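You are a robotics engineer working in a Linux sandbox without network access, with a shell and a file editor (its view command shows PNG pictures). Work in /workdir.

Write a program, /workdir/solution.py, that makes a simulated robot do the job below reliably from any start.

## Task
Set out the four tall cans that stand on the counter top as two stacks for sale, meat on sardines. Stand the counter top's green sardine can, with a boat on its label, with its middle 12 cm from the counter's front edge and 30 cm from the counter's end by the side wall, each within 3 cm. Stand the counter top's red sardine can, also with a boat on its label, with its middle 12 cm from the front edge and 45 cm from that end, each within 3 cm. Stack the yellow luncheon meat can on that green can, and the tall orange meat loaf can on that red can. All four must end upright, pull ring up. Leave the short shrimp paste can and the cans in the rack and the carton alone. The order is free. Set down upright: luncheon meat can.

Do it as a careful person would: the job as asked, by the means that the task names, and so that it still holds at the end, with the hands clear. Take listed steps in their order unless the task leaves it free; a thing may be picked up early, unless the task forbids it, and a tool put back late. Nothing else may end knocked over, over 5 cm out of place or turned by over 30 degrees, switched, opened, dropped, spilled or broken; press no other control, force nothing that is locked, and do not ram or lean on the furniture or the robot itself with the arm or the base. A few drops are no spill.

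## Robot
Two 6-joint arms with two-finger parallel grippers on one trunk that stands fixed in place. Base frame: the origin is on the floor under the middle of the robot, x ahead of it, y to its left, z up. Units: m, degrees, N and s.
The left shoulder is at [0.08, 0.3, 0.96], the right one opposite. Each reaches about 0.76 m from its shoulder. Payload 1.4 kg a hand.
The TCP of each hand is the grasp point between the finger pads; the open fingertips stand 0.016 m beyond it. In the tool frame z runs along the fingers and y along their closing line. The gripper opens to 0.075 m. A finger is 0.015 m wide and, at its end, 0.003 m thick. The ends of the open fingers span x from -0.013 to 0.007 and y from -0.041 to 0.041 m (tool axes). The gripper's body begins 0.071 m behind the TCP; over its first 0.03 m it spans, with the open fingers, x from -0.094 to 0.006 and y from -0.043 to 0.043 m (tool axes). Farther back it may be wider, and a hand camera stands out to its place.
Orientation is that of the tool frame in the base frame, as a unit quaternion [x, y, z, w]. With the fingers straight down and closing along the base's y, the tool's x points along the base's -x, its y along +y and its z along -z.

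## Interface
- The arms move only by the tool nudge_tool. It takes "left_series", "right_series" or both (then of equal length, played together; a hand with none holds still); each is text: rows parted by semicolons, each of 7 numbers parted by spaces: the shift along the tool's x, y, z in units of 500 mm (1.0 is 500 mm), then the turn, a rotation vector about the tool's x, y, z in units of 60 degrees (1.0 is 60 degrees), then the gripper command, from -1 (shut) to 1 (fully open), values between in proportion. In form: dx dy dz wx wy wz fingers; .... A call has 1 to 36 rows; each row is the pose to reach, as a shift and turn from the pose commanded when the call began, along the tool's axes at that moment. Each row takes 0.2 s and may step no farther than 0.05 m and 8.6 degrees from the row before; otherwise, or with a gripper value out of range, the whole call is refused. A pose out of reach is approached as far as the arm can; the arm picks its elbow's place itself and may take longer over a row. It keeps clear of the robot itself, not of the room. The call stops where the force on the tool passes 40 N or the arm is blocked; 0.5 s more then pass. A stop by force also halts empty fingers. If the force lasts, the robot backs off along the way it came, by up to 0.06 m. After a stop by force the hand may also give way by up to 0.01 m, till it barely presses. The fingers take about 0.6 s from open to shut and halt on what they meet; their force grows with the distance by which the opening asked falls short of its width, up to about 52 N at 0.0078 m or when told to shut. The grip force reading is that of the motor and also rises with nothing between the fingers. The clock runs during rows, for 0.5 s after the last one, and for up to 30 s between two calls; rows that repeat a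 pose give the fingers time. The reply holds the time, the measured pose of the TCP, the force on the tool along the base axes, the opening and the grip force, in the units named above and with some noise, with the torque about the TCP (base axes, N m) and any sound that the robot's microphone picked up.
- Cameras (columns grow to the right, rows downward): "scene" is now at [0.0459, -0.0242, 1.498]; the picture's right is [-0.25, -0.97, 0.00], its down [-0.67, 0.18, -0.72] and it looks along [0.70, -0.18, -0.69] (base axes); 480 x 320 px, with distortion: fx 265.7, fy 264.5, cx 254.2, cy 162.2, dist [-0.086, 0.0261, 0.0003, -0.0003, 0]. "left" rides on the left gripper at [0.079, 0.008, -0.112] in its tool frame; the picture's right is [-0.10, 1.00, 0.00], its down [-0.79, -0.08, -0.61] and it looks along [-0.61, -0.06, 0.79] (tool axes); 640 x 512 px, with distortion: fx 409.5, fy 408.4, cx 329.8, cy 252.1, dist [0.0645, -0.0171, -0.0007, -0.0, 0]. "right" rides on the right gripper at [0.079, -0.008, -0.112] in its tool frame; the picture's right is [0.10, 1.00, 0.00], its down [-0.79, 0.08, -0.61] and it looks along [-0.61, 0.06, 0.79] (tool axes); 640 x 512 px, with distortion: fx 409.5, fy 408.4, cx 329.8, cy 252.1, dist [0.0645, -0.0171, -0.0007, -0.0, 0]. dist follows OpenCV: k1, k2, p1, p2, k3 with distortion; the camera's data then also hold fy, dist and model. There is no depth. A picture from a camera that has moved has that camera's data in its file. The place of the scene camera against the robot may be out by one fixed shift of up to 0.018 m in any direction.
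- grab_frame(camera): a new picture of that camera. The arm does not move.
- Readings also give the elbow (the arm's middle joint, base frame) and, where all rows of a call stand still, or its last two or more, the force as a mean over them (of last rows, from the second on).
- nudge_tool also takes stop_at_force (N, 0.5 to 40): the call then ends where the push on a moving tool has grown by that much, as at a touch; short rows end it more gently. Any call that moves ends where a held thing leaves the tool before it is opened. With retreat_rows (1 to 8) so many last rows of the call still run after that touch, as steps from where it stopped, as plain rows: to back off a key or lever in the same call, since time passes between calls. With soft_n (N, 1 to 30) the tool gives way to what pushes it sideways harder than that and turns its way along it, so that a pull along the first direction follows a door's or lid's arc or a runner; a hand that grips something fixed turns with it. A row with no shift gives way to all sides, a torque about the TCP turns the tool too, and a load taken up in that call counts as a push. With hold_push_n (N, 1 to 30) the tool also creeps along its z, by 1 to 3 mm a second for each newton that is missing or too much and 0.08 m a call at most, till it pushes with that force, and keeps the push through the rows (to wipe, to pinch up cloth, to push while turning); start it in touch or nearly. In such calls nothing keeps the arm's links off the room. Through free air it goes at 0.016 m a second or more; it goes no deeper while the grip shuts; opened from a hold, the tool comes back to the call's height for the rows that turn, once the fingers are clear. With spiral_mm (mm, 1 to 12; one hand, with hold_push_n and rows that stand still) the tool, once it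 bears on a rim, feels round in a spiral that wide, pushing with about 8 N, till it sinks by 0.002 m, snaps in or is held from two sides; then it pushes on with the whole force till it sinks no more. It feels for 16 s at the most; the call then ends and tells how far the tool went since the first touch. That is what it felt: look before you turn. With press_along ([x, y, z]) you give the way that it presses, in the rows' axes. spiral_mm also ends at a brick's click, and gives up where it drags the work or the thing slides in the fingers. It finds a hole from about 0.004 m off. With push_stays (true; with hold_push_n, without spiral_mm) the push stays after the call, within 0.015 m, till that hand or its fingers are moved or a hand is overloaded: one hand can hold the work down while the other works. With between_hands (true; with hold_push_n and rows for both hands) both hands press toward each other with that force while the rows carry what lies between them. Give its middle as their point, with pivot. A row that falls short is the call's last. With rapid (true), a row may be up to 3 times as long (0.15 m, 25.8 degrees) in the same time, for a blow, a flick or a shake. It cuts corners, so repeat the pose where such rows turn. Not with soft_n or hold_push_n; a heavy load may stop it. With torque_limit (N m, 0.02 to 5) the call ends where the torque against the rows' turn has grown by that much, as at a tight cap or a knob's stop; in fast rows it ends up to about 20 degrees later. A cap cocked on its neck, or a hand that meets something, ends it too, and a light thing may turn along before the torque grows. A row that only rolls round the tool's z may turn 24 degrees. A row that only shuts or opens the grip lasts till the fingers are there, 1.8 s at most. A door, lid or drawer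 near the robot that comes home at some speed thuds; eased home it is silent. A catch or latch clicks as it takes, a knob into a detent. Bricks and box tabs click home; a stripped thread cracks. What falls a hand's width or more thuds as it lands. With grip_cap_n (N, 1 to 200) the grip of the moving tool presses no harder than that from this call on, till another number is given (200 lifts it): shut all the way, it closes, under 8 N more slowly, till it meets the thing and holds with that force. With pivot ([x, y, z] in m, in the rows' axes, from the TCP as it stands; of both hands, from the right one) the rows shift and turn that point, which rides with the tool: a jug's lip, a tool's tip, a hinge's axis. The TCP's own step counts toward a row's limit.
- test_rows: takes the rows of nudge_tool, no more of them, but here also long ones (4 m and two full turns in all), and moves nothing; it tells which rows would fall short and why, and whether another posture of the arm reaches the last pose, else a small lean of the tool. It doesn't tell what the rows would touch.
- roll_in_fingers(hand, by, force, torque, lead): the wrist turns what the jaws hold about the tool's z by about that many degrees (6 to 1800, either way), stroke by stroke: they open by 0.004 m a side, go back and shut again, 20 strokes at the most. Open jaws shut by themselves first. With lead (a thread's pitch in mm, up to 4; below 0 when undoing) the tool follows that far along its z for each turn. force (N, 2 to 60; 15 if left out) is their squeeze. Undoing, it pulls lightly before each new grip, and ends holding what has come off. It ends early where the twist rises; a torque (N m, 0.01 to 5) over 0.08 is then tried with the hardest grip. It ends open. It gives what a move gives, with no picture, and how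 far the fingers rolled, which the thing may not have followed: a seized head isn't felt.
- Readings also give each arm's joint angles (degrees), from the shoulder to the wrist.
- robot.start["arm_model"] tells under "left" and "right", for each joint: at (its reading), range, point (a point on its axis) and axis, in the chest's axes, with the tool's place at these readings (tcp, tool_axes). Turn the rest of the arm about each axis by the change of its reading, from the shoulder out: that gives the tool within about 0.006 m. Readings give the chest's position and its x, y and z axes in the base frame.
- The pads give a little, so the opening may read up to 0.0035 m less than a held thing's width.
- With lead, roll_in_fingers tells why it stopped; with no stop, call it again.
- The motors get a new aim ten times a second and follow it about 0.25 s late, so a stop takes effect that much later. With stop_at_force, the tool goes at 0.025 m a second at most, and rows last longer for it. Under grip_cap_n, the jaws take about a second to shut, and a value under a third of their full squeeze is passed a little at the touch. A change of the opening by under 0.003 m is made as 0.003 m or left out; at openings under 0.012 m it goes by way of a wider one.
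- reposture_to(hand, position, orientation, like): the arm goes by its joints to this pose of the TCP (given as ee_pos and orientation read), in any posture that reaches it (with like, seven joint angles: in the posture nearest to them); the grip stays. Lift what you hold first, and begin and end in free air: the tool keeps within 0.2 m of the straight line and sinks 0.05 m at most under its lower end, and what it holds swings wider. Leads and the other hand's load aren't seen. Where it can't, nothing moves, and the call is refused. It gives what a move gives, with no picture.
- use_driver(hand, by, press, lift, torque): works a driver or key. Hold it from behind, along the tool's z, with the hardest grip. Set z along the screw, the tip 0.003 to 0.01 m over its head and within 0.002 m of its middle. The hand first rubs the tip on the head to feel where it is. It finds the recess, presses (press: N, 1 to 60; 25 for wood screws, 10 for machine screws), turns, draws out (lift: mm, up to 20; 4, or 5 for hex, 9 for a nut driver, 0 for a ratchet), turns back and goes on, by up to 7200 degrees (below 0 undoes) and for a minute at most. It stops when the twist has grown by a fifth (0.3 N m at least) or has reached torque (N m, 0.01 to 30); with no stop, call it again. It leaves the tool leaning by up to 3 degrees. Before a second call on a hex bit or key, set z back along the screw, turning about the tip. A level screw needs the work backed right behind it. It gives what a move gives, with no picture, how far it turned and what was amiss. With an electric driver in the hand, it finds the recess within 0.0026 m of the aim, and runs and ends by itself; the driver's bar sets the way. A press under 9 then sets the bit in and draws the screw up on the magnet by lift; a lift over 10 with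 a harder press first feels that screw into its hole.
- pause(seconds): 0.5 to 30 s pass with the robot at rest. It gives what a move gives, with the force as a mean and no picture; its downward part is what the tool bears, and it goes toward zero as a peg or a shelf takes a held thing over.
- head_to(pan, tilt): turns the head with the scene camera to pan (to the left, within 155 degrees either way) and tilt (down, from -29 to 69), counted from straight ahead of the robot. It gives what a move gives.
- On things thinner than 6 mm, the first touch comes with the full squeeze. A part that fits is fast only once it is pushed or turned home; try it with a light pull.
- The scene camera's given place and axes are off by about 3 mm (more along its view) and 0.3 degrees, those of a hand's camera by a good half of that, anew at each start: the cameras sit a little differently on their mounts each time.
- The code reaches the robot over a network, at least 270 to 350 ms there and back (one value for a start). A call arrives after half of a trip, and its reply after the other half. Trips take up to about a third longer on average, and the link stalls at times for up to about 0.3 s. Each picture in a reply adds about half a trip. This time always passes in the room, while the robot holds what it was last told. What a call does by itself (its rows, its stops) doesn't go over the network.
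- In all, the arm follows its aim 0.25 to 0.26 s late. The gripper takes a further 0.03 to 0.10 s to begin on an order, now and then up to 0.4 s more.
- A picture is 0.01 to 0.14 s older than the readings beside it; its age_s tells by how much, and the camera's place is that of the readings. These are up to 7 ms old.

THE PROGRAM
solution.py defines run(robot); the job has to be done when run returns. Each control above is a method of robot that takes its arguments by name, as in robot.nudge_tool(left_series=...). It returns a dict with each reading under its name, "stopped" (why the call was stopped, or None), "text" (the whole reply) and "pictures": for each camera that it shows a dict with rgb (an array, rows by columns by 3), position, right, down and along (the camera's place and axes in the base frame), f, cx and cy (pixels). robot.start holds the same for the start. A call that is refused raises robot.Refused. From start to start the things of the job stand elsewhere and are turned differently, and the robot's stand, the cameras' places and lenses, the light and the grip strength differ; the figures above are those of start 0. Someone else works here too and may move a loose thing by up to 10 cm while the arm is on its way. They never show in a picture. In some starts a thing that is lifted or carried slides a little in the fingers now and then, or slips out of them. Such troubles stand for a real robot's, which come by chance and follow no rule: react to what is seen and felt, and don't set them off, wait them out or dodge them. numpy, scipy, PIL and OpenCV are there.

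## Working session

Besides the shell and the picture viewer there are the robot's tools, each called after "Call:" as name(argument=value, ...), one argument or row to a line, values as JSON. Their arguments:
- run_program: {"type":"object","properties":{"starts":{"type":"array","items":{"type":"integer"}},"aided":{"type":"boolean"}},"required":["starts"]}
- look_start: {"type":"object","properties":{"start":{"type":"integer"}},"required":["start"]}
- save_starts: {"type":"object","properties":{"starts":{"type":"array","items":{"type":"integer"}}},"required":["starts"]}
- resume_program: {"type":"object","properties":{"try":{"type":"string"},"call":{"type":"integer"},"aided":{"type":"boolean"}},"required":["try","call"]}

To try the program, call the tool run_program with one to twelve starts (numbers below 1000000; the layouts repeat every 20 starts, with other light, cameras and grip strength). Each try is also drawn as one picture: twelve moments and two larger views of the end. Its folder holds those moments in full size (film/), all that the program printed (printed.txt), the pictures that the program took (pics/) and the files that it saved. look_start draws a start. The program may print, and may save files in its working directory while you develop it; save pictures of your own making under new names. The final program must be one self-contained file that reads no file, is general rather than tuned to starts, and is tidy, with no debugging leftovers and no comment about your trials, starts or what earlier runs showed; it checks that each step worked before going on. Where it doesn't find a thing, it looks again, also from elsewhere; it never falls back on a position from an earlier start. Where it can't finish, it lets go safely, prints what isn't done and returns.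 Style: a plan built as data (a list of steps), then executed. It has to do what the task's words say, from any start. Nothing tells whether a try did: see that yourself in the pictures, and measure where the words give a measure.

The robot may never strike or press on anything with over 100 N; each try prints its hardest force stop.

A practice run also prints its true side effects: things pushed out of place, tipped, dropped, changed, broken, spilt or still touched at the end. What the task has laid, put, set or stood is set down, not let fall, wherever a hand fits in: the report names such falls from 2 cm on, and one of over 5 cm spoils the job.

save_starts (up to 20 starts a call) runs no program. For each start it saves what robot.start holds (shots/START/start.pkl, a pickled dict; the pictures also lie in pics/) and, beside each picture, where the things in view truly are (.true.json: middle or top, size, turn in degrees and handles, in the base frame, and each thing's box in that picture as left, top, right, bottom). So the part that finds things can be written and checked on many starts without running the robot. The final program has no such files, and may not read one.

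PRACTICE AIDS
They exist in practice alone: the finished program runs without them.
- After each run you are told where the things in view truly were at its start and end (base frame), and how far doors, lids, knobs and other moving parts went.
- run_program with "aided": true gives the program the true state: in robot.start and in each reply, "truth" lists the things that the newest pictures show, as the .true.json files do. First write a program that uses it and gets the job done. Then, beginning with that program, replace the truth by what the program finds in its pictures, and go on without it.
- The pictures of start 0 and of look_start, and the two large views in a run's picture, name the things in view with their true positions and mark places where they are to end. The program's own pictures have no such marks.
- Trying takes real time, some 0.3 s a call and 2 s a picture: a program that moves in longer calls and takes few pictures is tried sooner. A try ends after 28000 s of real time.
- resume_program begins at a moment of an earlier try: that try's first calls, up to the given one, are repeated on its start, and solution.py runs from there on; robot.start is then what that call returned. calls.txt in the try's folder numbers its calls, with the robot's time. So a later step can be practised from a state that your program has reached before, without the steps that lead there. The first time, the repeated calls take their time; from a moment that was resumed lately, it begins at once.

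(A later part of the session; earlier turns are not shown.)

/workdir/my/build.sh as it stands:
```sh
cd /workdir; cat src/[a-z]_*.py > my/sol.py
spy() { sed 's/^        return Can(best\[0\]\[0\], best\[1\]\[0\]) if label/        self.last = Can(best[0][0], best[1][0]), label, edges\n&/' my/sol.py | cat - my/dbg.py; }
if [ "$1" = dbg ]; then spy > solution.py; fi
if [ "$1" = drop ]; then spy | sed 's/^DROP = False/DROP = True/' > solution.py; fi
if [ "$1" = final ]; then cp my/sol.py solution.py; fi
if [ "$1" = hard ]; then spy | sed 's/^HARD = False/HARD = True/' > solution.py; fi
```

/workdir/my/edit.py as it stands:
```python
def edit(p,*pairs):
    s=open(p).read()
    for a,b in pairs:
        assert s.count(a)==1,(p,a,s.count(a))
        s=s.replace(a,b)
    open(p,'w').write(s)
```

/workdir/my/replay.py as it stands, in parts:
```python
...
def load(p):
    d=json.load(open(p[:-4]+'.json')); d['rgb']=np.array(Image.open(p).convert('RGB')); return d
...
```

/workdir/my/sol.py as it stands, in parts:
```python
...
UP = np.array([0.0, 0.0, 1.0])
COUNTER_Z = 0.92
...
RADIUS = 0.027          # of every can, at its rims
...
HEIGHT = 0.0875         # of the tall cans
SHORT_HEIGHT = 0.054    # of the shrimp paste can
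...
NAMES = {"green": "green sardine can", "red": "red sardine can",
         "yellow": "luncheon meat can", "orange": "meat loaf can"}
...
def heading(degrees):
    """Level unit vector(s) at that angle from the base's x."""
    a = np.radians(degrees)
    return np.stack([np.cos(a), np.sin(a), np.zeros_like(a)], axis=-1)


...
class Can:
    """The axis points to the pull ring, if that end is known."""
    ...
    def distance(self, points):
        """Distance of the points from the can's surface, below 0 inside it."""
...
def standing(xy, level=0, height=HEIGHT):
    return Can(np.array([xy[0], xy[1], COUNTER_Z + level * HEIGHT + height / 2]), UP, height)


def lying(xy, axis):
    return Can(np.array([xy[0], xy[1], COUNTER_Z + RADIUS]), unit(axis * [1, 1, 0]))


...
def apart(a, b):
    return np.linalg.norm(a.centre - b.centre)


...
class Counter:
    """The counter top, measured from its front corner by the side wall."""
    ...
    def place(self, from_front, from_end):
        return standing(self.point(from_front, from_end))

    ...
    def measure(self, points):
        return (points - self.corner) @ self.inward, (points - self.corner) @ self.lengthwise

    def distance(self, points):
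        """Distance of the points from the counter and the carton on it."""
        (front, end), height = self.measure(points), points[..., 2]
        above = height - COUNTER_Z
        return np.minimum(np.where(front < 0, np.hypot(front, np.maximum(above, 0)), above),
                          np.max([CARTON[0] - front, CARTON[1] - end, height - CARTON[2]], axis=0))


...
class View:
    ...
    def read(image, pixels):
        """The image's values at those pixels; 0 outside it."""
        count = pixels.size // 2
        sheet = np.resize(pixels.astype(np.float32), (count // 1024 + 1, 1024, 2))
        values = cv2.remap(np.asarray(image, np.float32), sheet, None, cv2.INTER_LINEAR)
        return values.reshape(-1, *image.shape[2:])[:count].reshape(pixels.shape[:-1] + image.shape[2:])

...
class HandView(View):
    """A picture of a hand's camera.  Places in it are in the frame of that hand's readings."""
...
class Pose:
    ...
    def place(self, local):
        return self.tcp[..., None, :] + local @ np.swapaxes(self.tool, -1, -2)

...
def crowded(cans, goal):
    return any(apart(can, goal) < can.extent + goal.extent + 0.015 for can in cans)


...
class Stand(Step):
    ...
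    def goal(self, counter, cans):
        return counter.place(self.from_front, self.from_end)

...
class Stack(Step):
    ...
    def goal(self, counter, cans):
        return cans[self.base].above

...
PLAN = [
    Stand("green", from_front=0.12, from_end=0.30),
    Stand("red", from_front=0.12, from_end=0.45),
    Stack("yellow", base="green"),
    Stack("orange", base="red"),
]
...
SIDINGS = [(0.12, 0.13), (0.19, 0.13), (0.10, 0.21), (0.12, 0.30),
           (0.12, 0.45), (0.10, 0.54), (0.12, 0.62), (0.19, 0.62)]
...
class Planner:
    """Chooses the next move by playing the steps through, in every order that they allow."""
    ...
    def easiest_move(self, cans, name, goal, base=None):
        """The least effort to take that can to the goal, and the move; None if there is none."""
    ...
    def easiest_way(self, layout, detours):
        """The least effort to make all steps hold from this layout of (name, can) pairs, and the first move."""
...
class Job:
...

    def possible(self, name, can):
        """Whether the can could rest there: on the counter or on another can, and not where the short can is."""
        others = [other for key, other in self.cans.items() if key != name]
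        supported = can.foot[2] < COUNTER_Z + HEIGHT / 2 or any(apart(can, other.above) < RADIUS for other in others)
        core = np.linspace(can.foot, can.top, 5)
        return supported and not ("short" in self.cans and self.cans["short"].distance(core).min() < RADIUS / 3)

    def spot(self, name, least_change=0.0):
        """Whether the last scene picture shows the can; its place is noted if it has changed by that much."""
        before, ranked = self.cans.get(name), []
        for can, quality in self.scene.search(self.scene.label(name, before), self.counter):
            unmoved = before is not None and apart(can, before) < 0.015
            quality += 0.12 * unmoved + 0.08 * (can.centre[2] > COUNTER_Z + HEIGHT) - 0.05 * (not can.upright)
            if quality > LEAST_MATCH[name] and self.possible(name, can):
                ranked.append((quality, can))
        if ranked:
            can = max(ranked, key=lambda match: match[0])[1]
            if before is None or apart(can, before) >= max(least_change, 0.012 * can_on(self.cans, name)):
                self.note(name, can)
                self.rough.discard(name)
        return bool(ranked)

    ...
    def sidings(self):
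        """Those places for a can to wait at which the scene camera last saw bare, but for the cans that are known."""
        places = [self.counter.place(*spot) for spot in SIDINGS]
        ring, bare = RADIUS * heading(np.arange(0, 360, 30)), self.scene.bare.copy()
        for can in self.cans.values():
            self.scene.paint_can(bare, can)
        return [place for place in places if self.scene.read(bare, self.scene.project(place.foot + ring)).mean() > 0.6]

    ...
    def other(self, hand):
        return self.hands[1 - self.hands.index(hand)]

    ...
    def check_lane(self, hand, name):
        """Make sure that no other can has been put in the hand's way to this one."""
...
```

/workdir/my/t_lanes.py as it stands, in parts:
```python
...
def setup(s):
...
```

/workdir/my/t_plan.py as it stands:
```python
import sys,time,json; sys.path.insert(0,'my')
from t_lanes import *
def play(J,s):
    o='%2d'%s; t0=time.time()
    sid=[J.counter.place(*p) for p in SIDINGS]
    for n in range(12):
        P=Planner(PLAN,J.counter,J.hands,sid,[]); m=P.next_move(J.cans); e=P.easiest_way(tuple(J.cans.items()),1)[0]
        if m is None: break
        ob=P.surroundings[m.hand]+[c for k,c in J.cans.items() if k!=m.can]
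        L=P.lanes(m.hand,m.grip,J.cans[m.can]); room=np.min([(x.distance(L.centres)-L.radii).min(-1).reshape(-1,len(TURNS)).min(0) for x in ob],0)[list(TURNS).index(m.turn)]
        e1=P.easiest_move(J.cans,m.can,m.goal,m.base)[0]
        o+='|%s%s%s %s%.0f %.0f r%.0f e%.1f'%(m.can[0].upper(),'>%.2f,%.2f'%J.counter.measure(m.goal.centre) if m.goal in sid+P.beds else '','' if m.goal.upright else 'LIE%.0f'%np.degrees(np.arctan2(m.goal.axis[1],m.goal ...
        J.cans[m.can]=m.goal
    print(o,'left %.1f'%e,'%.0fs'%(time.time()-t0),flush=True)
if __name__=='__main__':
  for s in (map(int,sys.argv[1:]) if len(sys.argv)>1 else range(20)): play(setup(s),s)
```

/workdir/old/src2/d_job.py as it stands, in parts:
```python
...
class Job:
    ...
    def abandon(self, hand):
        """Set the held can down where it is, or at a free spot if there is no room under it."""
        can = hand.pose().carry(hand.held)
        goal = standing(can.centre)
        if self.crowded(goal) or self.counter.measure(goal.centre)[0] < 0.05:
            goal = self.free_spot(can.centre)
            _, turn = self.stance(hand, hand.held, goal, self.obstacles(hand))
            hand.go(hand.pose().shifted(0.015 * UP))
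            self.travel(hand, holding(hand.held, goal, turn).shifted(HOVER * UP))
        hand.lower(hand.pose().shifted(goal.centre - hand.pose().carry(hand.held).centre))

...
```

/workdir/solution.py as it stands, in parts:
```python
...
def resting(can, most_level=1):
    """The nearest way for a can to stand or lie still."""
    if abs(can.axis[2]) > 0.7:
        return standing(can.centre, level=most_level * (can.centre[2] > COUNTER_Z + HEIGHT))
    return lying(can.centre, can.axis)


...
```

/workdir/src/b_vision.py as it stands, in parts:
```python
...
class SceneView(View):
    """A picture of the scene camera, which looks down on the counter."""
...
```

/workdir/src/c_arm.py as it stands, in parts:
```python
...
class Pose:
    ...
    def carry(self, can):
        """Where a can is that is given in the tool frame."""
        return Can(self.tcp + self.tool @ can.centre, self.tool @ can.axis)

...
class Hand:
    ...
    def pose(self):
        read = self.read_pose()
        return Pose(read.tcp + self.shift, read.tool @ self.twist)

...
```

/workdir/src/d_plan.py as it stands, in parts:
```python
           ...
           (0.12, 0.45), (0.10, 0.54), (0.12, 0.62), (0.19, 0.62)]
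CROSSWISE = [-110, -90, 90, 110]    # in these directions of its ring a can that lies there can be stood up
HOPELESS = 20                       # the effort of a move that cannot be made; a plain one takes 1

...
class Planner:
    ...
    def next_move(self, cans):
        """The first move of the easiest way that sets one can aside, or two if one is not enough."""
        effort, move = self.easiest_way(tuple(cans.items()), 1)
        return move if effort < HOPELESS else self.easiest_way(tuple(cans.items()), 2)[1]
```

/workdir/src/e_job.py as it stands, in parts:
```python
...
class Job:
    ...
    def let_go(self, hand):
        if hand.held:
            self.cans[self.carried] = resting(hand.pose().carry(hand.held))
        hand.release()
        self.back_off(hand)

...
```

```bash
cd /workdir && cat > my/t_202b.py <<'EOF'
import sys,pickle; sys.path.insert(0,'my')
from t_plan import *
L=pickle.load(open('runs/026_start202/log.pkl','rb')); f=[e[1] for e in L if e[0]=='scene'][-1]
J=setup(2); J.counter=Counter(*f['counter']); J.scene=SceneView(f['picture']); J.cans={k:Can(*c,height=SHORT_HEIGHT if k=='short' else HEIGHT) for k,c in f['before'].items()}; J.rough=set()
for n in NAMES: J.spot(n)
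sid=J.sidings(); P=Planner(PLAN,J.counter,J.hands,sid,[])
for d in (1,2,3):
    t=time.time(); e,m=P.easiest_way(tuple(J.cans.items()),d); print(d,e,m and (m.can,J.counter.measure(m.goal.centre)),time.time()-t,flush=True)
# stand-up possibilities with the stack in place
base={k:J.cans[k] for k in ('red','orange','short')}
for gs in (None,):
  for spot in SIDINGS+[(0.2,0.21),(0.2,0.3),(0.08,0.1),(0.24,0.2)]:
    s=J.counter.place(*spot); row=''
    for a in (-135,-110,-90,-70,70,90,110,135):
        b=lying(s.centre,heading(a)); C={**base,'yellow':b}
        if crowded(base.values(),b): continue
        up=min([(P.easiest_move(C,'yellow',t)[0]) for t in sid])
        lay=P.easiest_move({**base,'yellow':J.cans['yellow']},'yellow',b)[0]
        row+=' %d:%.0f/%.0f'%(a,lay,up)
    print(spot,row,flush=True)
EOF
OMP_NUM_THREADS=1 timeout 550 python3 my/t_202b.py
```

```text
1 20.0 None 3.159783124923706
2 20.0 None 1.248405933380127
3 14.311793206724415 ('green', (np.float64(0.09999999999999999), np.float64(0.5399999999999999))) 4.306673526763916
(0.12, 0.13)  -135:20/20 -110:20/2 -90:20/4 -70:2/20 70:2/20 90:20/4 110:20/2 135:20/2
(0.19, 0.13)  -135:20/20 -110:20/2 -90:20/4 -70:2/20 70:2/20 90:20/4 110:20/2 135:20/20
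(0.1, 0.21)  -135:20/20 -110:20/2 -90:20/2 -70:20/4 70:2/20 90:2/20 110:20/4 135:20/2
(0.12, 0.3)  -135:20/20 -110:20/20 -90:20/2 -70:20/4 70:2/20 90:2/20 110:20/20 135:20/5
(0.12, 0.45) 
(0.1, 0.54)  -135:20/20 -110:20/20 -90:20/20 -70:20/20 70:10/4 90:20/2 110:20/20 135:20/20
(0.12, 0.62)  -135:20/2 -110:20/20 -90:20/20 -70:20/20 70:6/4 90:20/3 110:20/2 135:20/20
(0.19, 0.62)  -135:20/5 -110:20/20 -90:20/20 -70:20/20 70:20/20 90:20/3 110:20/2 135:20/20
(0.2, 0.21)  -135:20/20 -110:20/3 -90:20/3 -70:5/20 70:2/20 90:2/20 110:20/5 135:20/3
(0.2, 0.3)  -135:20/20 -110:20/20 -90:20/3 -70:20/4 70:2/20 90:2/20 110:20/20 135:20/20
(0.08, 0.1)  -135:20/2 -110:20/2 -90:20/4 -70:2/20 70:2/20 90:20/4 110:20/3 135:20/20
(0.24, 0.2)  -135:20/20 -110:20/3 -90:20/4 -70:7/20 70:2/20 90:3/20 110:20/4 135:20/3
```

```bash
cd /workdir && cat my/t_plan2.py my/t_lanes.py; python3 - <<'EOF'
import sys; sys.path.insert(0,'my')
from edit import edit
edit('src/d_plan.py',
('''CROSSWISE = [-110, -90, 90, 110]    # in these directions of its ring a can that lies there can be stood up
''','''CROSSWISE = [-110, -90, -70, 70, 90, 110]   # the directions of its ring in which a can is laid there to be stood up
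'''),
('''        """The first move of the easiest way that sets one can aside, or two if one is not enough."""
        effort, move = self.easiest_way(tuple(cans.items()), 1)
        return move if effort < HOPELESS else self.easiest_way(tuple(cans.items()), 2)[1]''',
'''        """The first move of the easiest way that sets one can aside, or more if one is not enough."""
        for detours in (1, 2, 3):
            effort, move = self.easiest_way(tuple(cans.items()), detours)
            if effort < HOPELESS:
                break
        return move'''))
EOF
sh my/build.sh
```

```text
import sys; sys.path.insert(0,'my')
from t_plan import *
for k in range(int(sys.argv[1]),int(sys.argv[2])):
    rng=np.random.default_rng(k); s=rng.integers(20); J=setup(s)
    for st in PLAN[:2]: J.cans[st.can]=st.goal(J.counter,J.cans)
    name=rng.choice(['yellow','orange']); other='yellow' if name=='orange' else 'orange'
    if rng.random()<0.5: J.cans[other]=J.cans['green' if other=='yellow' else 'red'].above
    p0=J.cans.pop(name).centre
    while True:
        a=rng.uniform(-180,180); c=lying(p0+rng.normal(0,0.05,3)-[0.03,0,0],heading(a))
        if min(x.distance(np.linspace(c.foot,c.top,5)).min() for x in J.cans.values())>RADIUS: break
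    J.cans[name]=c; print('%s at %.2f %.2f h%4.0f '%(name[0],*J.counter.measure(c.centre),a),end=''); play(J,s)
import sys,time,json; sys.path.insert(0,'my')
from sol import *
import sol
from t_scene import names
import pickle
np.set_printoptions(linewidth=200,suppress=True,precision=1)
def setup(s):
    class R: start=pickle.load(open(f'shots/{s}/start.pkl','rb'))
    T=json.load(open(f'shots/{s}/pics/000_scene.true.json'))['things']
    fl=[t for t in T if 'front flap' in t['name']]; ct=[t for t in T if t['name']=='counter top']
    c=np.array(ct[0]['top'][:2]) if ct else np.array(fl[0]['centre'][:2])-[0.023,0.25]
    J=Job(R); J.counter=Counter(np.r_[c-[0.282,0.618],0.92],np.array([1.,0,0]),np.array([0,1.,0]))
    for h in J.hands:
        p=J.park_pose(h); h.readings[h.side+'_ee_pos']=p.tcp; h.readings[h.side+'_orientation']=Rotation.from_matrix(p.tool).as_quat()
    J.cans={k:standing(t['centre']) for k,t in names(T).items()}; J.cans['short']=standing(J.counter.point(0.40,0.38),height=SHORT_HEIGHT)
    return J
if __name__=='__main__':
  for sink,tl in ((0,0),(0,100),(0.09,80),(0.17,60),(0.26,30),(0.3,0)):
    def back(self,d):
        return Pose(self.tcp-d*(self.tool[...,2]-sink*self.tool[...,0]),self.tool@Rotation.from_rotvec([0,tl*d,0],degrees=True).as_matrix())
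    Pose.back=back
    mg=[]
    for d in LOOKS:
        P=holding(grip_at(55,0.014),standing([0,0]),0.).back(d); l=(np.array([-0.027,0,0.92])-P.tcp)@P.tool-[0.079,0,-0.112]
        mg.append(31.1-np.degrees(np.arctan2(l@[0.79,0,0.61],l@[-0.61,0,0.79])))
    M=[];Pt=[]
    for s in range(20):
        J=setup(s)
        for st in PLAN:
            g=st.goal(J)
            if st.base:
                m=J.plan_move(st.can,g)
                if m is None: M.append(-10)
                else: h,grip,az=m; M.append(J.stance(h,grip,J.cans[st.can],J.obstacles(h,{st.can}))[0]*1000); Pt.append(round(np.degrees(np.arctan2(-grip.axis[0],-grip.axis[2]))))
            J.cans[st.can]=g
    print(sink,tl,np.array(mg),'merit',np.percentile(M,[0,10,25,50]),np.unique(Pt,return_counts=True))
```

```bash
cd /workdir && (OMP_NUM_THREADS=1 timeout 560 python3 my/t_plan2.py 0 30 > my/p1.txt & OMP_NUM_THREADS=1 timeout 560 python3 my/t_plan2.py 30 60 > my/p2.txt; wait); cat my/p1.txt my/p2.txt | sed -E 's/\|[^|]*( left )/\1/; s/\|[^|]*/|/g' | cut -c1-120
```

```text
o at 0.21 0.42 h-165 17||||
o at 0.24 0.47 h 118  9|||
y at 0.25 0.33 h-112 16||||
y at 0.18 0.30 h 108 16||||
o at 0.27 0.45 h 145 14|||
o at 0.22 0.50 h   6 13|||||
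o at 0.21 0.50 h -47  8||||
o at 0.29 0.42 h-178 18|||||
y at 0.19 0.19 h -65 14|||||
o at 0.25 0.50 h  37  8||||
o at 0.24 0.43 h 118 15||||
y at 0.21 0.36 h-155  2||||
y at 0.23 0.21 h-179 12|||
o at 0.20 0.51 h 112 17||
o at 0.24 0.48 h  94  3|
o at 0.17 0.47 h -56 18|||||
y at 0.28 0.32 h -62  2 left 20.0 4s
o at 0.23 0.50 h-162 10||||
y at 0.23 0.27 h -44 17|||||
y at 0.20 0.23 h 147 17||||
y at 0.23 0.33 h 137  1||||||
y at 0.25 0.39 h 157  2||||||
y at 0.20 0.36 h 142  7|||||||
o at 0.25 0.47 h-155  3|||||
y at 0.22 0.35 h  79  4||||
o at 0.19 0.38 h-131 19||||
o at 0.25 0.40 h 159 11|||||
o at 0.14 0.37 h   4 13|||||||
o at 0.24 0.33 h 129  1||||
```

```bash
cd /workdir && for f in my/p1.txt my/p2.txt; do echo $f; awk -F'|' '{n=split($0,a," left "); print $1, NF-1, "moves; left", a[n]}' $f | cut -c1-100; done
```

```text
my/p1.txt
o at 0.21 0.42 h-165 17 5 moves; left 0.0 38s
o at 0.24 0.47 h 118  9 4 moves; left 0.0 28s
y at 0.25 0.33 h-112 16 5 moves; left 0.0 25s
y at 0.18 0.30 h 108 16 5 moves; left 0.0 31s
o at 0.27 0.45 h 145 14 4 moves; left 0.0 26s
o at 0.22 0.50 h   6 13 6 moves; left 0.0 52s
o at 0.21 0.50 h -47  8 5 moves; left 0.0 32s
o at 0.29 0.42 h-178 18 6 moves; left 0.0 39s
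y at 0.19 0.19 h -65 14 6 moves; left 0.0 53s
o at 0.25 0.50 h  37  8 5 moves; left 0.0 30s
o at 0.24 0.43 h 118 15 5 moves; left 0.0 30s
y at 0.21 0.36 h-155  2 5 moves; left 0.0 29s
y at 0.23 0.21 h-179 12 4 moves; left 0.0 41s
o at 0.20 0.51 h 112 17 3 moves; left 0.0 16s
o at 0.24 0.48 h  94  3 2 moves; left 0.0 11s
o at 0.17 0.47 h -56 18 6 moves; left 0.0 45s
my/p2.txt
y at 0.28 0.32 h -62  2 left 20.0 4s 0 moves; left 20.0 4s
o at 0.23 0.50 h-162 10 5 moves; left 0.0 30s
y at 0.23 0.27 h -44 17 6 moves; left 0.0 51s
y at 0.20 0.23 h 147 17 5 moves; left 0.0 33s
y at 0.23 0.33 h 137  1 7 moves; left 0.0 50s
y at 0.25 0.39 h 157  2 7 moves; left 0.0 41s
y at 0.20 0.36 h 142  7 8 moves; left 0.0 52s
o at 0.25 0.47 h-155  3 6 moves; left 0.0 60s
y at 0.22 0.35 h  79  4 5 moves; left 0.0 36s
o at 0.19 0.38 h-131 19 5 moves; left 0.0 35s
o at 0.25 0.40 h 159 11 6 moves; left 0.0 34s
o at 0.14 0.37 h   4 13 8 moves; left 0.0 90s
o at 0.24 0.33 h 129  1 5 moves; left 0.0 24s
```

```bash
cd /workdir && cat > my/t_intr3.py <<'EOF'
import sys,pickle,time; sys.path.insert(0,'my')
from sol import *
D=[f for f in pickle.load(open('my/laneset.pkl','rb')) if f['d']>0.095]
for gain in (1.0,1.5,0.6):
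  n=0
  for f in D:
    if any(t>5 for t in f['tilt'].values()): continue
    pic=dict(f['picture']); pic['rgb']=np.clip(pic['rgb']*gain,0,255).astype(np.uint8)
    off=f['found'][0]-f['true'][f['name']]
    pic['position']=pic['position']-off
    class H:
        def view(s): return HandView(pic,f['tcp']-off,f['tool'],f['opening'])
    J=Job.__new__(Job); J.cans={k:Can(c,UP) for k,c in f['true'].items()}; n+=1
    if f['run']=='026_start201' and 180<f['t']<187: J.cans['red']=standing([0.467,0.126])
    try: J.check_lane(H(),f['name'])
    except Trouble as t: print(gain,f['run'],int(f['t']),f['name'],t,flush=True)
  print(gain,n)
EOF
OMP_NUM_THREADS=1 timeout 570 python3 my/t_intr3.py
```

```text
1.0 026_start201 182 orange the red sardine can has come in the way
1.0 026_start201 185 orange the red sardine can has come in the way
1.0 687
1.5 026_start201 182 orange the red sardine can has come in the way
1.5 687
0.6 026_start201 182 orange the red sardine can has come in the way
0.6 026_start201 185 orange the red sardine can has come in the way
0.6 687
```

```bash
cd /workdir && rm -f my/laneset.pkl && sh my/build.sh hard && awk 'length>120' my/sol.py | wc -l && python3 -c "import ast;ast.parse(open('solution.py').read())"
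```

```text
0
```

Call:
run_program(
  starts=[201,202],
  aided=true,
)

```text
start 201: the program ran to its end; ended at 359 s after 176 calls; force stops 0; side effects: none; picture: runs/027_start201/film.png
truly, at the start (base frame, m): boat-label sardine can middle [0.52, -0.086, 0.964], turned -17.0 degrees; counter top top [0.62, 0.3, 0.92], turned -90.0 degrees; boat-label sardine can middle [0.528, 0.203, 0.964], turned 141.0 degrees; luncheon meat can middle [0.58, 0.0, 0.964], turned -90.0 degrees; meat loaf can middle [0.56, 0.111, 0.964], turned -92.0 degrees; card drawer middle [0.498, 0.582, 0.848], slid to 0.0 (shut 0.0, open 0.28); price card middle [0.68, -0.2, 0.92], turned -82.0 degrees; sardine carton front flap middle [0.643, 0.55, 0.983], turned to 248.0 degrees (shut 0.0, open 252.0); cloth drawer middle [0.498, 0.009, 0.848], slid to 0.0 (shut 0.0, open 0.28)
truly, at the end (base frame, m): boat-label sardine can middle [0.462, -0.014, 0.964], turned -18.0 degrees; counter top top [0.62, 0.3, 0.92], turned -90.0 degrees; boat-label sardine can middle [0.464, 0.127, 0.964], turned 139.0 degrees; luncheon meat can middle [0.462, -0.014, 1.051], turned -135.0 degrees; meat loaf can middle [0.464, 0.129, 1.051], turned -154.0 degrees; card drawer middle [0.498, 0.582, 0.848], slid to 0.0 (shut 0.0, open 0.28); sardine carton front flap middle [0.643, 0.55, 0.983], turned to 248.0 degrees (shut 0.0, open 252.0)
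truly, parts that move: card drawer slides from 0 (shut) to 280 (open) mm: 0 at the start, 0 to 0 on the way, 0 at the end; sardine carton front flap turns from 0 (shut) to 252 (open) degrees: 248 at the start, 248 to 248 on the way, 248 at the end; cloth drawer slides from 0 (shut) to 280 (open) mm: 0 at the start, 0 to 0 on the way, 0 at the end; sardine carton right flap turns from 0 (shut) to 194 (open) degrees: 186 at the start, 186 to 186 on the way, 186 at the end
MODE {'scene': 1, 'left': 1.5, 'right': 1.5} []
68s    TRUE moved green [520.0, -86.0, 964.0] -> [606.0, -103.0, 964.0] 0
Both stacks stand.
END t 358 green [4.0, 4.0] red [6.0, -5.0] y-g [0.0, 0.0, 87.0] o-r [0.0, 2.0, 87.0] [0, 0, 0, 0]

start 202: the program ran to its end; ended at 537 s after 263 calls; force stops 0; side effects: none; picture: runs/027_start202/film.png
truly, at the start (base frame, m): boat-label sardine can middle [0.549, -0.187, 0.964], turned 4.0 degrees; counter top top [0.62, 0.2, 0.92], turned -90.0 degrees; boat-label sardine can middle [0.524, 0.134, 0.964], turned 114.0 degrees; luncheon meat can middle [0.58, -0.1, 0.964], turned -90.0 degrees; meat loaf can middle [0.563, 0.025, 0.964], turned 68.0 degrees; card drawer middle [0.498, 0.482, 0.848], slid to 0.0 (shut 0.0, open 0.28); sardine carton front flap middle [0.643, 0.45, 0.983], turned to 248.0 degrees (shut 0.0, open 252.0)
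truly, at the end (base frame, m): boat-label sardine can middle [0.465, -0.117, 0.964], turned -10.0 degrees; counter top top [0.62, 0.2, 0.92], turned -90.0 degrees; boat-label sardine can middle [0.465, 0.028, 0.964], turned 114.0 degrees; luncheon meat can middle [0.466, -0.117, 1.051], turned -135.0 degrees; meat loaf can middle [0.465, 0.027, 1.051], turned 75.0 degrees; card drawer middle [0.498, 0.482, 0.848], slid to 0.0 (shut 0.0, open 0.28); sardine carton front flap middle [0.643, 0.45, 0.983], turned to 248.0 degrees (shut 0.0, open 252.0); cloth drawer middle [0.498, -0.091, 0.848], slid to 0.0 (shut 0.0, open 0.28); price card middle [0.68, -0.3, 0.92], turned -82.0 degrees
truly, parts that move: card drawer slides from 0 (shut) to 280 (open) mm: 0 at the start, 0 to 0 on the way, 0 at the end; sardine carton front flap turns from 0 (shut) to 252 (open) degrees: 248 at the start, 248 to 248 on the way, 248 at the end; cloth drawer slides from 0 (shut) to 280 (open) mm: 0 at the start, 0 to 0 on the way, 0 at the end; sardine carton right flap turns from 0 (shut) to 194 (open) degrees: 186 at the start, 186 to 186 on the way, 186 at the end
MODE {'scene': np.float32(1.4733176), 'left': 1, 'right': 1} []
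Could not move the meat loaf can: the right hand stopped: stopped in row 5 (right hand): the held thing left the tool; the commanded pose is now the measured one.
245s    TRUE moved orange [484.0, -55.0, 964.0] -> [484.0, -49.0, 964.0] 0
Could not move the green sardine can: the meat loaf can has come in the way.
Could not move the green sardine can: the right hand stopped: stopped in row 7 (right hand): the held thing left the tool; the commanded pose is now the measured one.
Both stacks stand.
END t 536 green [7.0, 1.0] red [7.0, -4.0] y-g [1.0, 0.0, 87.0] o-r [0.0, -1.0, 87.0] [0, 0, 0, 0]
```

```bash
cd /workdir && grep -n -E "TAKE|TROUBLE|TRUE|GLANCE|OTHERS|PUT|FINGERS" runs/027_start202/trace.txt | cut -c1-200; n=$(grep -n "come in the way" runs/027_start202/trace.txt | cut -d: -f1); sed -n "$((n-22)),$((n+6))p" runs/027_start202/trace.txt | cut -c1-180
```

```text
3:GLANCE 0.0 unseen {'orange'} {'green': ([209.9, 230.5], 963), 'red': ([184.0, 552.7], 963), 'yellow': ([239.3, 317.7], 963)}
4:GLANCE 0.0 unseen {'orange'} {}
9:TAKE orange right az 15.0 pitch 55
19:FINGERS -1 orange [563.0, 25.0, 964.0] 0 -> [563.0, 26.0, 964.0] 0 op 0.0515 twist [0.2, -0.0, -0.3]
22:PUT orange [120.0, 300.0] [0. 0. 1.] None
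35:FINGERS 1 orange [457.0, -107.0, 965.0] 2 -> [459.0, -106.0, 964.0] 0 op 0.0746 twist [0.2, 0.0, -0.3]
38:GLANCE 0.0 unseen set() {'green': ([210.3, 230.5], 963), 'red': ([184.0, 552.4], 963), 'yellow': ([238.9, 318.1], 963), 'orange': ([118.9, 311.6], 963)}
39:TAKE red left az -30.0 pitch 55
42:GLANCE 0.008 unseen set() {}
50:FINGERS -1 red [524.0, 134.0, 964.0] 0 -> [524.0, 133.0, 964.0] 0 op 0.0525 twist [0.3, 0.0, -0.4]
53:PUT red [120.0, 450.0] [0. 0. 1.] None
65:FINGERS 1 red [464.0, 28.0, 965.0] 2 -> [465.0, 28.0, 964.0] 0 op 0.0749 twist [0.3, 0.3, -0.4]
68:GLANCE 0.0 unseen set() {'green': ([209.5, 230.5], 963), 'yellow': ([240.4, 318.1], 963), 'orange': ([118.1, 311.2], 963), 'red': ([125.0, 446.5], 963)}
69:TAKE orange right az 30.0 pitch 55
79:FINGERS -1 orange [459.0, -106.0, 964.0] 0 -> [458.0, -105.0, 964.0] 0 op 0.0525 twist [0.1, 0.0, -0.1]
82:PUT orange [125.0, 446.5] [0. 0. 1.] red
86:TROUBLE move the meat loaf can the right hand stopped: stopped in row 5 (right hand): the held thing left the tool; the commanded pose is now the measured one
88:FINGERS 1 orange [483.0, -56.0, 964.0] 0 -> [483.0, -56.0, 964.0] 0 op 0.0749 twist [0.1, 0.1, -0.1]
91:GLANCE 0.0 unseen set() {'green': ([210.3, 230.5], 963), 'yellow': ([239.6, 317.7], 963), 'red': ([125.0, 446.5], 963), 'orange': ([235.5, 319.2], 963)}
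92:TAKE green right az 30.0 pitch 55
102:FINGERS -1 green [549.0, -187.0, 964.0] 0 -> [549.0, -187.0, 964.0] 0 op 0.0522 twist [-0.1, 0.1, 0.1]
105:PUT green [120.0, 300.0] [0. 0. 1.] None
118:245s    TRUE moved orange [484.0, -55.0, 964.0] -> [484.0, -49.0, 964.0] 0
119:FINGERS 1 green [465.0, -115.0, 965.0] 3 -> [466.0, -114.0, 964.0] 0 op 0.0749 twist [-0.1, 0.2, 0.1]
123:GLANCE 0.0 unseen set() {'yellow': ([237.4, 317.7], 963), 'red': ([125.0, 446.5], 963), 'orange': ([233.5, 318.5], 963), 'green': ([128.0, 305.1], 963)}
124:TAKE green right az 30.0 pitch 55
127:TROUBLE move the green sardine can the meat loaf can has come in the way
129:GLANCE 0.0 unseen set() {'yellow': ([237.8, 318.5], 963), 'red': ([125.0, 446.5], 963), 'orange': ([142.9, 369.9], 963), 'green': ([127.2, 304.7], 963)}
130:TAKE green right az 67.5 pitch 55
141:FINGERS -1 green [466.0, -114.0, 964.0] 0 -> [465.0, -114.0, 964.0] 0 op 0.0515 twist [0.1, 0.2, -0.1]
144:PUT green [120.0, 130.0] [0. 0. 1.] None
147:TROUBLE move the green sardine can the right hand stopped: stopped in row 7 (right hand): the held thing left the tool; the commanded pose is now the measured one
148:FINGERS 1 green [477.0, -194.0, 964.0] 0 -> [477.0, -194.0, 964.0] 0 op 0.0746 twist [0.1, 0.5, -0.1]
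151:GLANCE 0.0 unseen set() {'yellow': ([240.0, 317.8], 963), 'red': ([125.0, 446.5], 963), 'orange': ([142.9, 369.5], 963), 'green': ([138.3, 223.3], 963)}
152:TAKE orange right az 60.0 pitch 55
162:FINGERS -1 orange [484.0, -49.0, 964.0] 0 -> [484.0, -49.0, 964.0] 0 op 0.0518 twist [0.1, 0.5, -0.1]
165:PUT orange [125.0, 446.5] [0. 0. 1.] red
189:FINGERS 1 orange [465.0, 27.0, 1052.0] 1 -> [465.0, 27.0, 1051.0] 0 op 0.0749 twist [0.1, 0.6, -0.1]
193:GLANCE 0.0 unseen set() {'yellow': ([240.8, 317.8], 963), 'green': ([138.6, 223.6], 963), 'orange': ([125.8, 446.9], 1051)}
194:TAKE green right az 15.0 pitch 55
204:FINGERS -1 green [477.0, -194.0, 964.0] 0 -> [477.0, -193.0, 964.0] 0 op 0.0522 twist [-0.4, 0.6, 0.5]
207:PUT green [120.0, 300.0] [0. 0. 1.] None
223:FINGERS 1 green [453.0, -118.0, 968.0] 9 -> [465.0, -117.0, 964.0] 0 op 0.0749 twist [-0.4, 0.8, 0.5]
226:GLANCE 0.0 unseen set() {'yellow': ([238.1, 318.1], 963), 'orange': ([125.8, 446.9], 1051), 'green': ([126.1, 302.1], 963)}
227:TAKE yellow right az 75.0 pitch 62
237:FINGERS -1 yellow [580.0, -100.0, 964.0] 0 -> [580.0, -100.0, 964.0] 0 op 0.0522 twist [-0.3, 0.8, 0.4]
240:PUT yellow [126.1, 302.1] [0. 0. 1.] green
262:FINGERS 1 yellow [465.0, -116.0, 1052.0] 1 -> [466.0, -117.0, 1051.0] 0 op 0.0749 twist [-0.3, 0.9, 0.4]
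266:GLANCE 0.0 unseen set() {'orange': ([125.8, 446.9], 1051), 'yellow': ([127.3, 300.6], 1051)}
PUT green [120.0, 300.0] [0. 0. 1.] None
  fit green OK d [-0.3, 1.0, 0.2] tilt [0.4, 0.3] q 0.83 0.42 vs true [-2.1, 10.2, 0.8] 1
229s right move [-91.2, 70.1, 3.1] err [0.4, 0.5, 0.3] [0.3, -0.0, -0.0] shift [-4.6, 7.2, -0.8] op 0.0522 
  fit green OK d [-0.7, 0.8, -0.2] tilt [-0.2, -0.1] q 0.82 0.41 vs true [-2.0, 10.8, 0.9] 0
233s right move [-0.3, -0.5, -8.1] err [-0.3, 0.2, 0.9] [0.2, -0.4, 0.1] shift [-4.6, 7.2, -0.8] op 0.0522 NF
234s right move [0.3, -0.2, -4.9] err [0.4, 0.6, 2.5] [0.2, -0.5, 0.1] shift [-4.6, 7.2, -0.8] op 0.0522 NF
235s right move [-0.4, -0.6, -6.5] err [0.1, -0.1, 1.8] [0.2, -0.2, 0.0] shift [-4.6, 7.2, -0.8] op 0.0522 NF
237s right move [-0.1, 0.1, -5.8] err [-0.5, 0.3, 2.9] [0.1, -0.3, -0.0] shift [-4.6, 7.2, -0.8] op 0.0522 NF
238s right move [0.5, -0.3, -6.9] err [0.5, 0.0, 2.8] [0.2, -0.3, -0.1] shift [-4.6, 7.2, -0.8] op 0.0522 NF
239s right move [-0.5, -0.0, -6.8] err [1.7, -0.1, 5.1] [0.3, -1.1, 0.1] shift [-4.6, 7.2, -0.8] op 0.0522 NF
240s right move [-1.7, 0.1, -9.1] err [2.5, 1.4, 8.8] [0.6, -1.6, 0.1] shift [-4.6, 7.2, -0.8] op 0.0522 NF
242s right move [-2.5, -1.4, -12.8] err [4.2, 2.0, 13.3] [1.0, -2.2, 0.1] shift [-4.6, 7.2, -0.8] op 0.0522 NF
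243s right move [0.0, 0.0, -2.0] err [1.1, 0.2, 2.8] [0.2, -0.6, -0.1] shift [-4.6, 7.2, -0.8] op 0.0522 NF
245s    TRUE moved orange [484.0, -55.0, 964.0] -> [484.0, -49.0, 964.0] 0
FINGERS 1 green [465.0, -115.0, 965.0] 3 -> [466.0, -114.0, 964.0] 0 op 0.0749 twist [-0.1, 0.2, 0.1]
248s right move [-88.9, -50.2, 43.8] err [-1.1, -0.6, 0.9] [0.0, -0.3, 0.2] shift [-4.6, 7.2, -0.8] op 0.0749 NF
250s right move [0.0, 0.0, 110.0] err [-0.6, -0.9, -0.4] [-0.2, -0.2, 0.3] shift [-4.6, 7.2, -0.8] op 0.0749 NF
253s right move [-76.9, -185.2, -9.8] err [-1.1, 0.2, 2.0] [-0.3, -0.7, 0.2] shift [-4.6, 7.2, -0.8] op 0.0749 
GLANCE 0.0 unseen set() {'yellow': ([237.4, 317.7], 963), 'red': ([125.0, 446.5], 963), 'orange': ([233.5, 318.5], 963), 'green': ([128.0, 305.1], 963)}
TAKE green right az 30.0 pitch 55
264s right move [44.8, 168.1, -77.9] err [-0.9, -0.8, -2.5] [0.1, 0.5, -0.2] shift [-4.6, 7.2, -0.8] op 0.0749 
  fit green OK d [0.9, -0.6, -1.3] tilt [-0.3, -0.1] q 0.79 0.39 vs true [-0.2, 11.6, -1.6] 0
TROUBLE move the green sardine can the meat loaf can has come in the way
269s right move [-41.9, -168.0, 77.1] err [0.6, -0.3, 0.9] [-0.3, -0.1, -0.2] shift [-5.5, 7.7, 0.5] op 0.0749 
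GLANCE 0.0 unseen set() {'yellow': ([237.8, 318.5], 963), 'red': ([125.0, 446.5], 963), 'orange': ([142.9, 369.9], 963), 'green': ([127.2, 304.7], 963)}
TAKE green right az 67.5 pitch 55
278s right move [109.1, 109.4, -75.5] err [-1.0, 0.2, 0.3] [0.0, 0.1, -0.2] shift [-4.6, 7.2, -0.8] op 0.0749 
  fit green OK d [-1.9, -0.1, -2.8] tilt [0.5, 0.9] q 0.78 0.45 vs true [-3.8, 11.8, -3.1] 0
282s right move [16.4, 41.2, -26.0] err [0.9, 0.8, 1.5] [0.2, -0.2, 0.1] shift [-2.9, 7.3, 2.1] op 0.0749 
```

```bash
cd /workdir && cp my/sol.py my/sol_prev.py && python3 - <<'EOF'
import sys; sys.path.insert(0,'my')
from edit import edit
edit('src/e_job.py',
('''        """Whether the can could rest there: on the counter or on another can, and not where the short can is."""
''','''        """Whether the can could rest there: on the counter or on a can, and not newly where another one is."""
'''),
('''        core = np.linspace(can.foot, can.top, 5)
        return supported and not ("short" in self.cans and self.cans["short"].distance(core).min() < RADIUS / 3)''',
'''        core = np.linspace(can.foot, can.top, 7)[1:-1]
        return supported and (self.unmoved(name, can) or all(other.distance(core).min() > 0.009 for other in others))'''),
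('''    def possible(self, name, can):''','''    def unmoved(self, name, can):
        return name in self.cans and apart(can, self.cans[name]) < 0.015

    def possible(self, name, can):'''),
('''            unmoved = before is not None and apart(can, before) < 0.015
            quality += 0.12 * unmoved + 0.08 * (can.centre[2] > COUNTER_Z + HEIGHT) - 0.05 * (not can.upright)
''','''            stacked = can.centre[2] > COUNTER_Z + HEIGHT
            quality += 0.12 * self.unmoved(name, can) + 0.08 * stacked - 0.05 * (not can.upright)
'''))
EOF
sh my/build.sh; cat > my/t_poss.py <<'EOF'
import sys,pickle,glob; sys.path.insert(0,'my')
import sol, sol_prev, numpy as np
from functools import cache
def job(M,f):
    J=M.Job.__new__(M.Job); J.counter=M.Counter(*f['counter']); J.scene=M.SceneView(f['picture']); J.rough=set()
    J.cans={k:M.Can(*c,height=M.SHORT_HEIGHT if k=='short' else M.HEIGHT) for k,c in f['before'].items()}
    return J
for p in sys.argv[1:]:
    L=[e[1] for e in pickle.load(open(p+'/log.pkl','rb')) if e[0]=='scene' and 'before' in e[1] and e[1].get('least',0)==0]
    n=0
    for f in L:
        if not f['before']: continue
        A,B=job(sol,f),job(sol_prev,f); memo={}
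        s=A.scene.search
        def search(colour,counter):
            k=colour.tobytes()
            if k not in memo: memo[k]=s(colour,counter)
            return memo[k]
        A.scene.search=B.scene.search=search
        ra={k:A.spot(k) for k in f['names']}; rb={k:B.spot(k) for k in f['names']}; n+=1
        for k in f['names']:
            if ra[k]!=rb[k] or (ra[k] and np.linalg.norm(A.cans[k].centre-B.cans[k].centre)>0.002):
                e=lambda J:np.round((J.cans[k].centre-f['true'][k])*1000).tolist() if k in J.cans else None
                print(p,int(f['t']),k,'new',ra[k],e(A),'old',rb[k],e(B),'second try',not ra[k] and A.spot(k),flush=True)
    print(p,n,flush=True)
EOF
(OMP_NUM_THREADS=1 timeout 560 python3 my/t_poss.py runs/027* runs/026* runs/018* > my/p1.txt 2>&1 & OMP_NUM_THREADS=1 timeout 560 python3 my/t_poss.py runs/016* runs/015* runs/017* > my/p2.txt 2>&1; wait); cat my/p1.txt my/p2.txt
```

```text
runs/027_start201 5
runs/027_start202 190 orange new False [-19.0, -8.0, 87.0] old True [89.0, -32.0, -0.0] second try False
runs/027_start202 10
runs/026_start107 13
runs/026_start200 13
runs/026_start201 16
runs/026_start202 6
runs/026_start213 5
runs/026_start216 7
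runs/026_start217 9
runs/018_start12 12
runs/018_start18 21
runs/018_start23 14
runs/018_start35 4
runs/016_start12 5
runs/016_start18 13
runs/016_start23 16
runs/016_start35 14
runs/016_start6 14
runs/015_start11 9
runs/015_start15 16
runs/015_start3 16
runs/015_start8 9
runs/017_start40 5
runs/017_start41 6
runs/017_start45 6
runs/017_start47 5
runs/017_start53 5
runs/017_start54 5
runs/017_start56 8
runs/017_start57 4
```

```bash
cd /workdir && python3 - <<'EOF'
import sys; sys.path.insert(0,'my')
from edit import edit
edit('src/e_job.py',
('''            self.cans[self.carried] = resting(hand.pose().carry(hand.held))
''','''            can = hand.pose().carry(hand.held)
            self.cans[self.carried] = resting(can, most_level=int(self.possible(self.carried, resting(can))))
'''))
EOF
sh my/build.sh final; awk 'length>120' solution.py | wc -l; python3 - <<'EOF'
import ast,re,collections
src=open('/workdir/solution.py').read(); t=ast.parse(src)
# names defined but never used
defs=[n.name for n in ast.walk(t) if isinstance(n,(ast.FunctionDef,ast.ClassDef))]
defs+=[x.id for n in t.body if isinstance(n,ast.Assign) for tt in n.targets for x in ast.walk(tt) if isinstance(x,ast.Name)]
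print('unused',[d for d in set(defs) if len(re.findall(r'\b'+d+r'\b',src))<2])
import builtins,symtable
g=set(dir(builtins))|{s.get_name() for s in symtable.symtable(src,'s','exec').get_symbols() if s.is_assigned() or s.is_imported()}
def walk(tab):
    for s in tab.get_symbols():
        if s.is_global() and s.get_name() not in g: print('undefined',tab.get_name(),s.get_name())
    for c in tab.get_children(): walk(c)
walk(symtable.symtable(src,'s','exec'))
print([l for l in src.split('\n') if re.search(r'truth|open\(|pickle|free=|start \d|trial ',l)])
EOF
diff old/src6/e_job.py src/e_job.py; diff old/src6/c_arm.py src/c_arm.py; wc -l solution.py; md5sum solution.py
```

```text
0
unused ['__getitem__']
undefined top self
[]
47a48,50
>     def unmoved(self, name, can):
>         return name in self.cans and apart(can, self.cans[name]) < 0.015
> 
49c52
<         """Whether the can could rest there: on the counter or on another can, and not where the short can is."""
---
>         """Whether the can could rest there: on the counter or on a can, and not newly where another one is."""
52,53c55,56
<         core = np.linspace(can.foot, can.top, 5)
<         return supported and not ("short" in self.cans and self.cans["short"].distance(core).min() < RADIUS / 3)
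---
>         core = np.linspace(can.foot, can.top, 7)[1:-1]
>         return supported and (self.unmoved(name, can) or all(other.distance(core).min() > 0.009 for other in others))
59,60c62,63
<             unmoved = before is not None and apart(can, before) < 0.015
<             quality += 0.12 * unmoved + 0.08 * (can.centre[2] > COUNTER_Z + HEIGHT) - 0.05 * (not can.upright)
---
>             stacked = can.centre[2] > COUNTER_Z + HEIGHT
>             quality += 0.12 * self.unmoved(name, can) + 0.08 * stacked - 0.05 * (not can.upright)
129c132
<         """Those places for a can to wait at which the scene camera last saw bare."""
---
>         """Those places for a can to wait at which the scene camera last saw bare, but for the cans that are known."""
131,133c134,137
<         ring = RADIUS * heading(np.arange(0, 360, 30))
<         return [place for place in places
<                 if self.scene.read(self.scene.bare, self.scene.project(place.foot + ring)).mean() > 0.6]
---
>         ring, bare = RADIUS * heading(np.arange(0, 360, 30)), self.scene.bare.copy()
>         for can in self.cans.values():
>             self.scene.paint_can(bare, can)
>         return [place for place in places if self.scene.read(bare, self.scene.project(place.foot + ring)).mean() > 0.6]
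179c183
<         hand.follow(ways[self.roomiest(hand, joined(ways), len(ways))[0]], free=False)
---
>         hand.follow(ways[self.roomiest(hand, joined(ways), len(ways))[0]], slack=None)
207a212,224
>     def check_lane(self, hand, name):
>         """Make sure that no other can has been put in the hand's way to this one."""
>         view = hand.view()
>         ahead = unit(view.tool[:, 2] * [1, 1, 0])
>         lane = lattice(np.linspace(-0.18, 0.04, 33), np.linspace(-0.084, 0.084, 25)) @ [ahead, np.cross(UP, ahead)]
>         spots = standing(self.cans[name].centre).centre + lane
>         for other in [other for other in NAMES if other != name and other in self.cans]:
>             room = np.min([can.distance(spots) for key, can in self.cans.items() if key != other], axis=0)
>             strayed = view.strayed(other, self.cans[other], spots[room > RADIUS])
>             if strayed:
>                 self.cans[other] = strayed
>                 raise Trouble(f"the {NAMES[other]} has come in the way")
> 
236c253,254
<         hand.go(target(LOOKS[1]))
---
>         self.check_lane(hand, name)
>         hand.go(target(LOOKS[1]), slack=NEAR_SLACK)
237a256
>         self.check_lane(hand, name)
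241c260
<             hand.go(target(distance))
---
>             hand.go(target(distance), slack=NEAR_SLACK)
245c264
<         hand.go(target(), step=0.012)
---
>         hand.go(target(), step=0.012, slack=NEAR_SLACK)
321c340
<                 hand.go(seated(pose, hand.held, goal).shifted(-(0.001 + 0.0025 * descents) * UP), free=False)
---
>                 hand.go(seated(pose, hand.held, goal).shifted(-(0.001 + 0.0025 * descents) * UP), slack=None)
325c344
<                 hand.go(hand.pose().shifted((CLOSE - gap) * UP), free=False)
---
>                 hand.go(hand.pose().shifted((CLOSE - gap) * UP), slack=None)
332c351,352
<             self.cans[self.carried] = resting(hand.pose().carry(hand.held))
---
>             can = hand.pose().carry(hand.held)
>             self.cans[self.carried] = resting(can, most_level=int(self.possible(self.carried, resting(can))))
381c401
<         hand.go(hand.pose().shifted(0.012 * UP), free=False)
---
>         hand.go(hand.pose().shifted(0.012 * UP), slack=None)
394a415
>         tcp = hand.pose().tcp
397c418
<         elif any(can.distance(hand.pose().tcp) < 0.04 for can in self.cans.values()):
---
>         elif tcp[2] < COUNTER_Z + HEIGHT + 0.025 or any(can.distance(tcp) < 0.04 for can in self.cans.values()):
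4a5,7
> SLACK, NEAR_SLACK = 0.035, 0.015    # how far a hand may miss its goal in the open, and as it nears a can
> 
> 
178c181
<     def follow(self, path, free=True):
---
>     def follow(self, path, slack=SLACK):
181c184,185
<         Where the way is free, part of what the arm still misses its goal by is added to later aims.
---
>         A hand that ends farther off its goal than the slack has met something; part of a smaller miss is added to
>         later aims.  With a slack of None the hand is meant to touch things.
194c198,200
<         if free:
---
>         if slack:
>             if np.linalg.norm(self.pose().tcp - path.tcp[-1]) > slack:
>                 raise Trouble(f"the {self.side} hand fell short of its aim")
198,199d203
<             if np.linalg.norm(self.pose().tcp - path.tcp[-1]) > 0.035:
<                 raise Trouble(f"the {self.side} hand fell short of its aim")
201,202c205,206
<     def go(self, goal, step=0.015, free=True):
<         self.follow(route(self.pose(), goal, step=step), free)
---
>     def go(self, goal, step=0.015, slack=SLACK):
>         self.follow(route(self.pose(), goal, step=step), slack)
218c222
<             self.go(resting.shifted(gap * UP), free=False)
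---
>             self.go(resting.shifted(gap * UP), slack=None)
221c225
<                 return self.go(self.pose().shifted(-0.002 * UP), free=False)
---
>                 return self.go(self.pose().shifted(-0.002 * UP), slack=None)
1512 solution.py
ba0ef7462ce208aefc933ede3ec6aae7  solution.py
```

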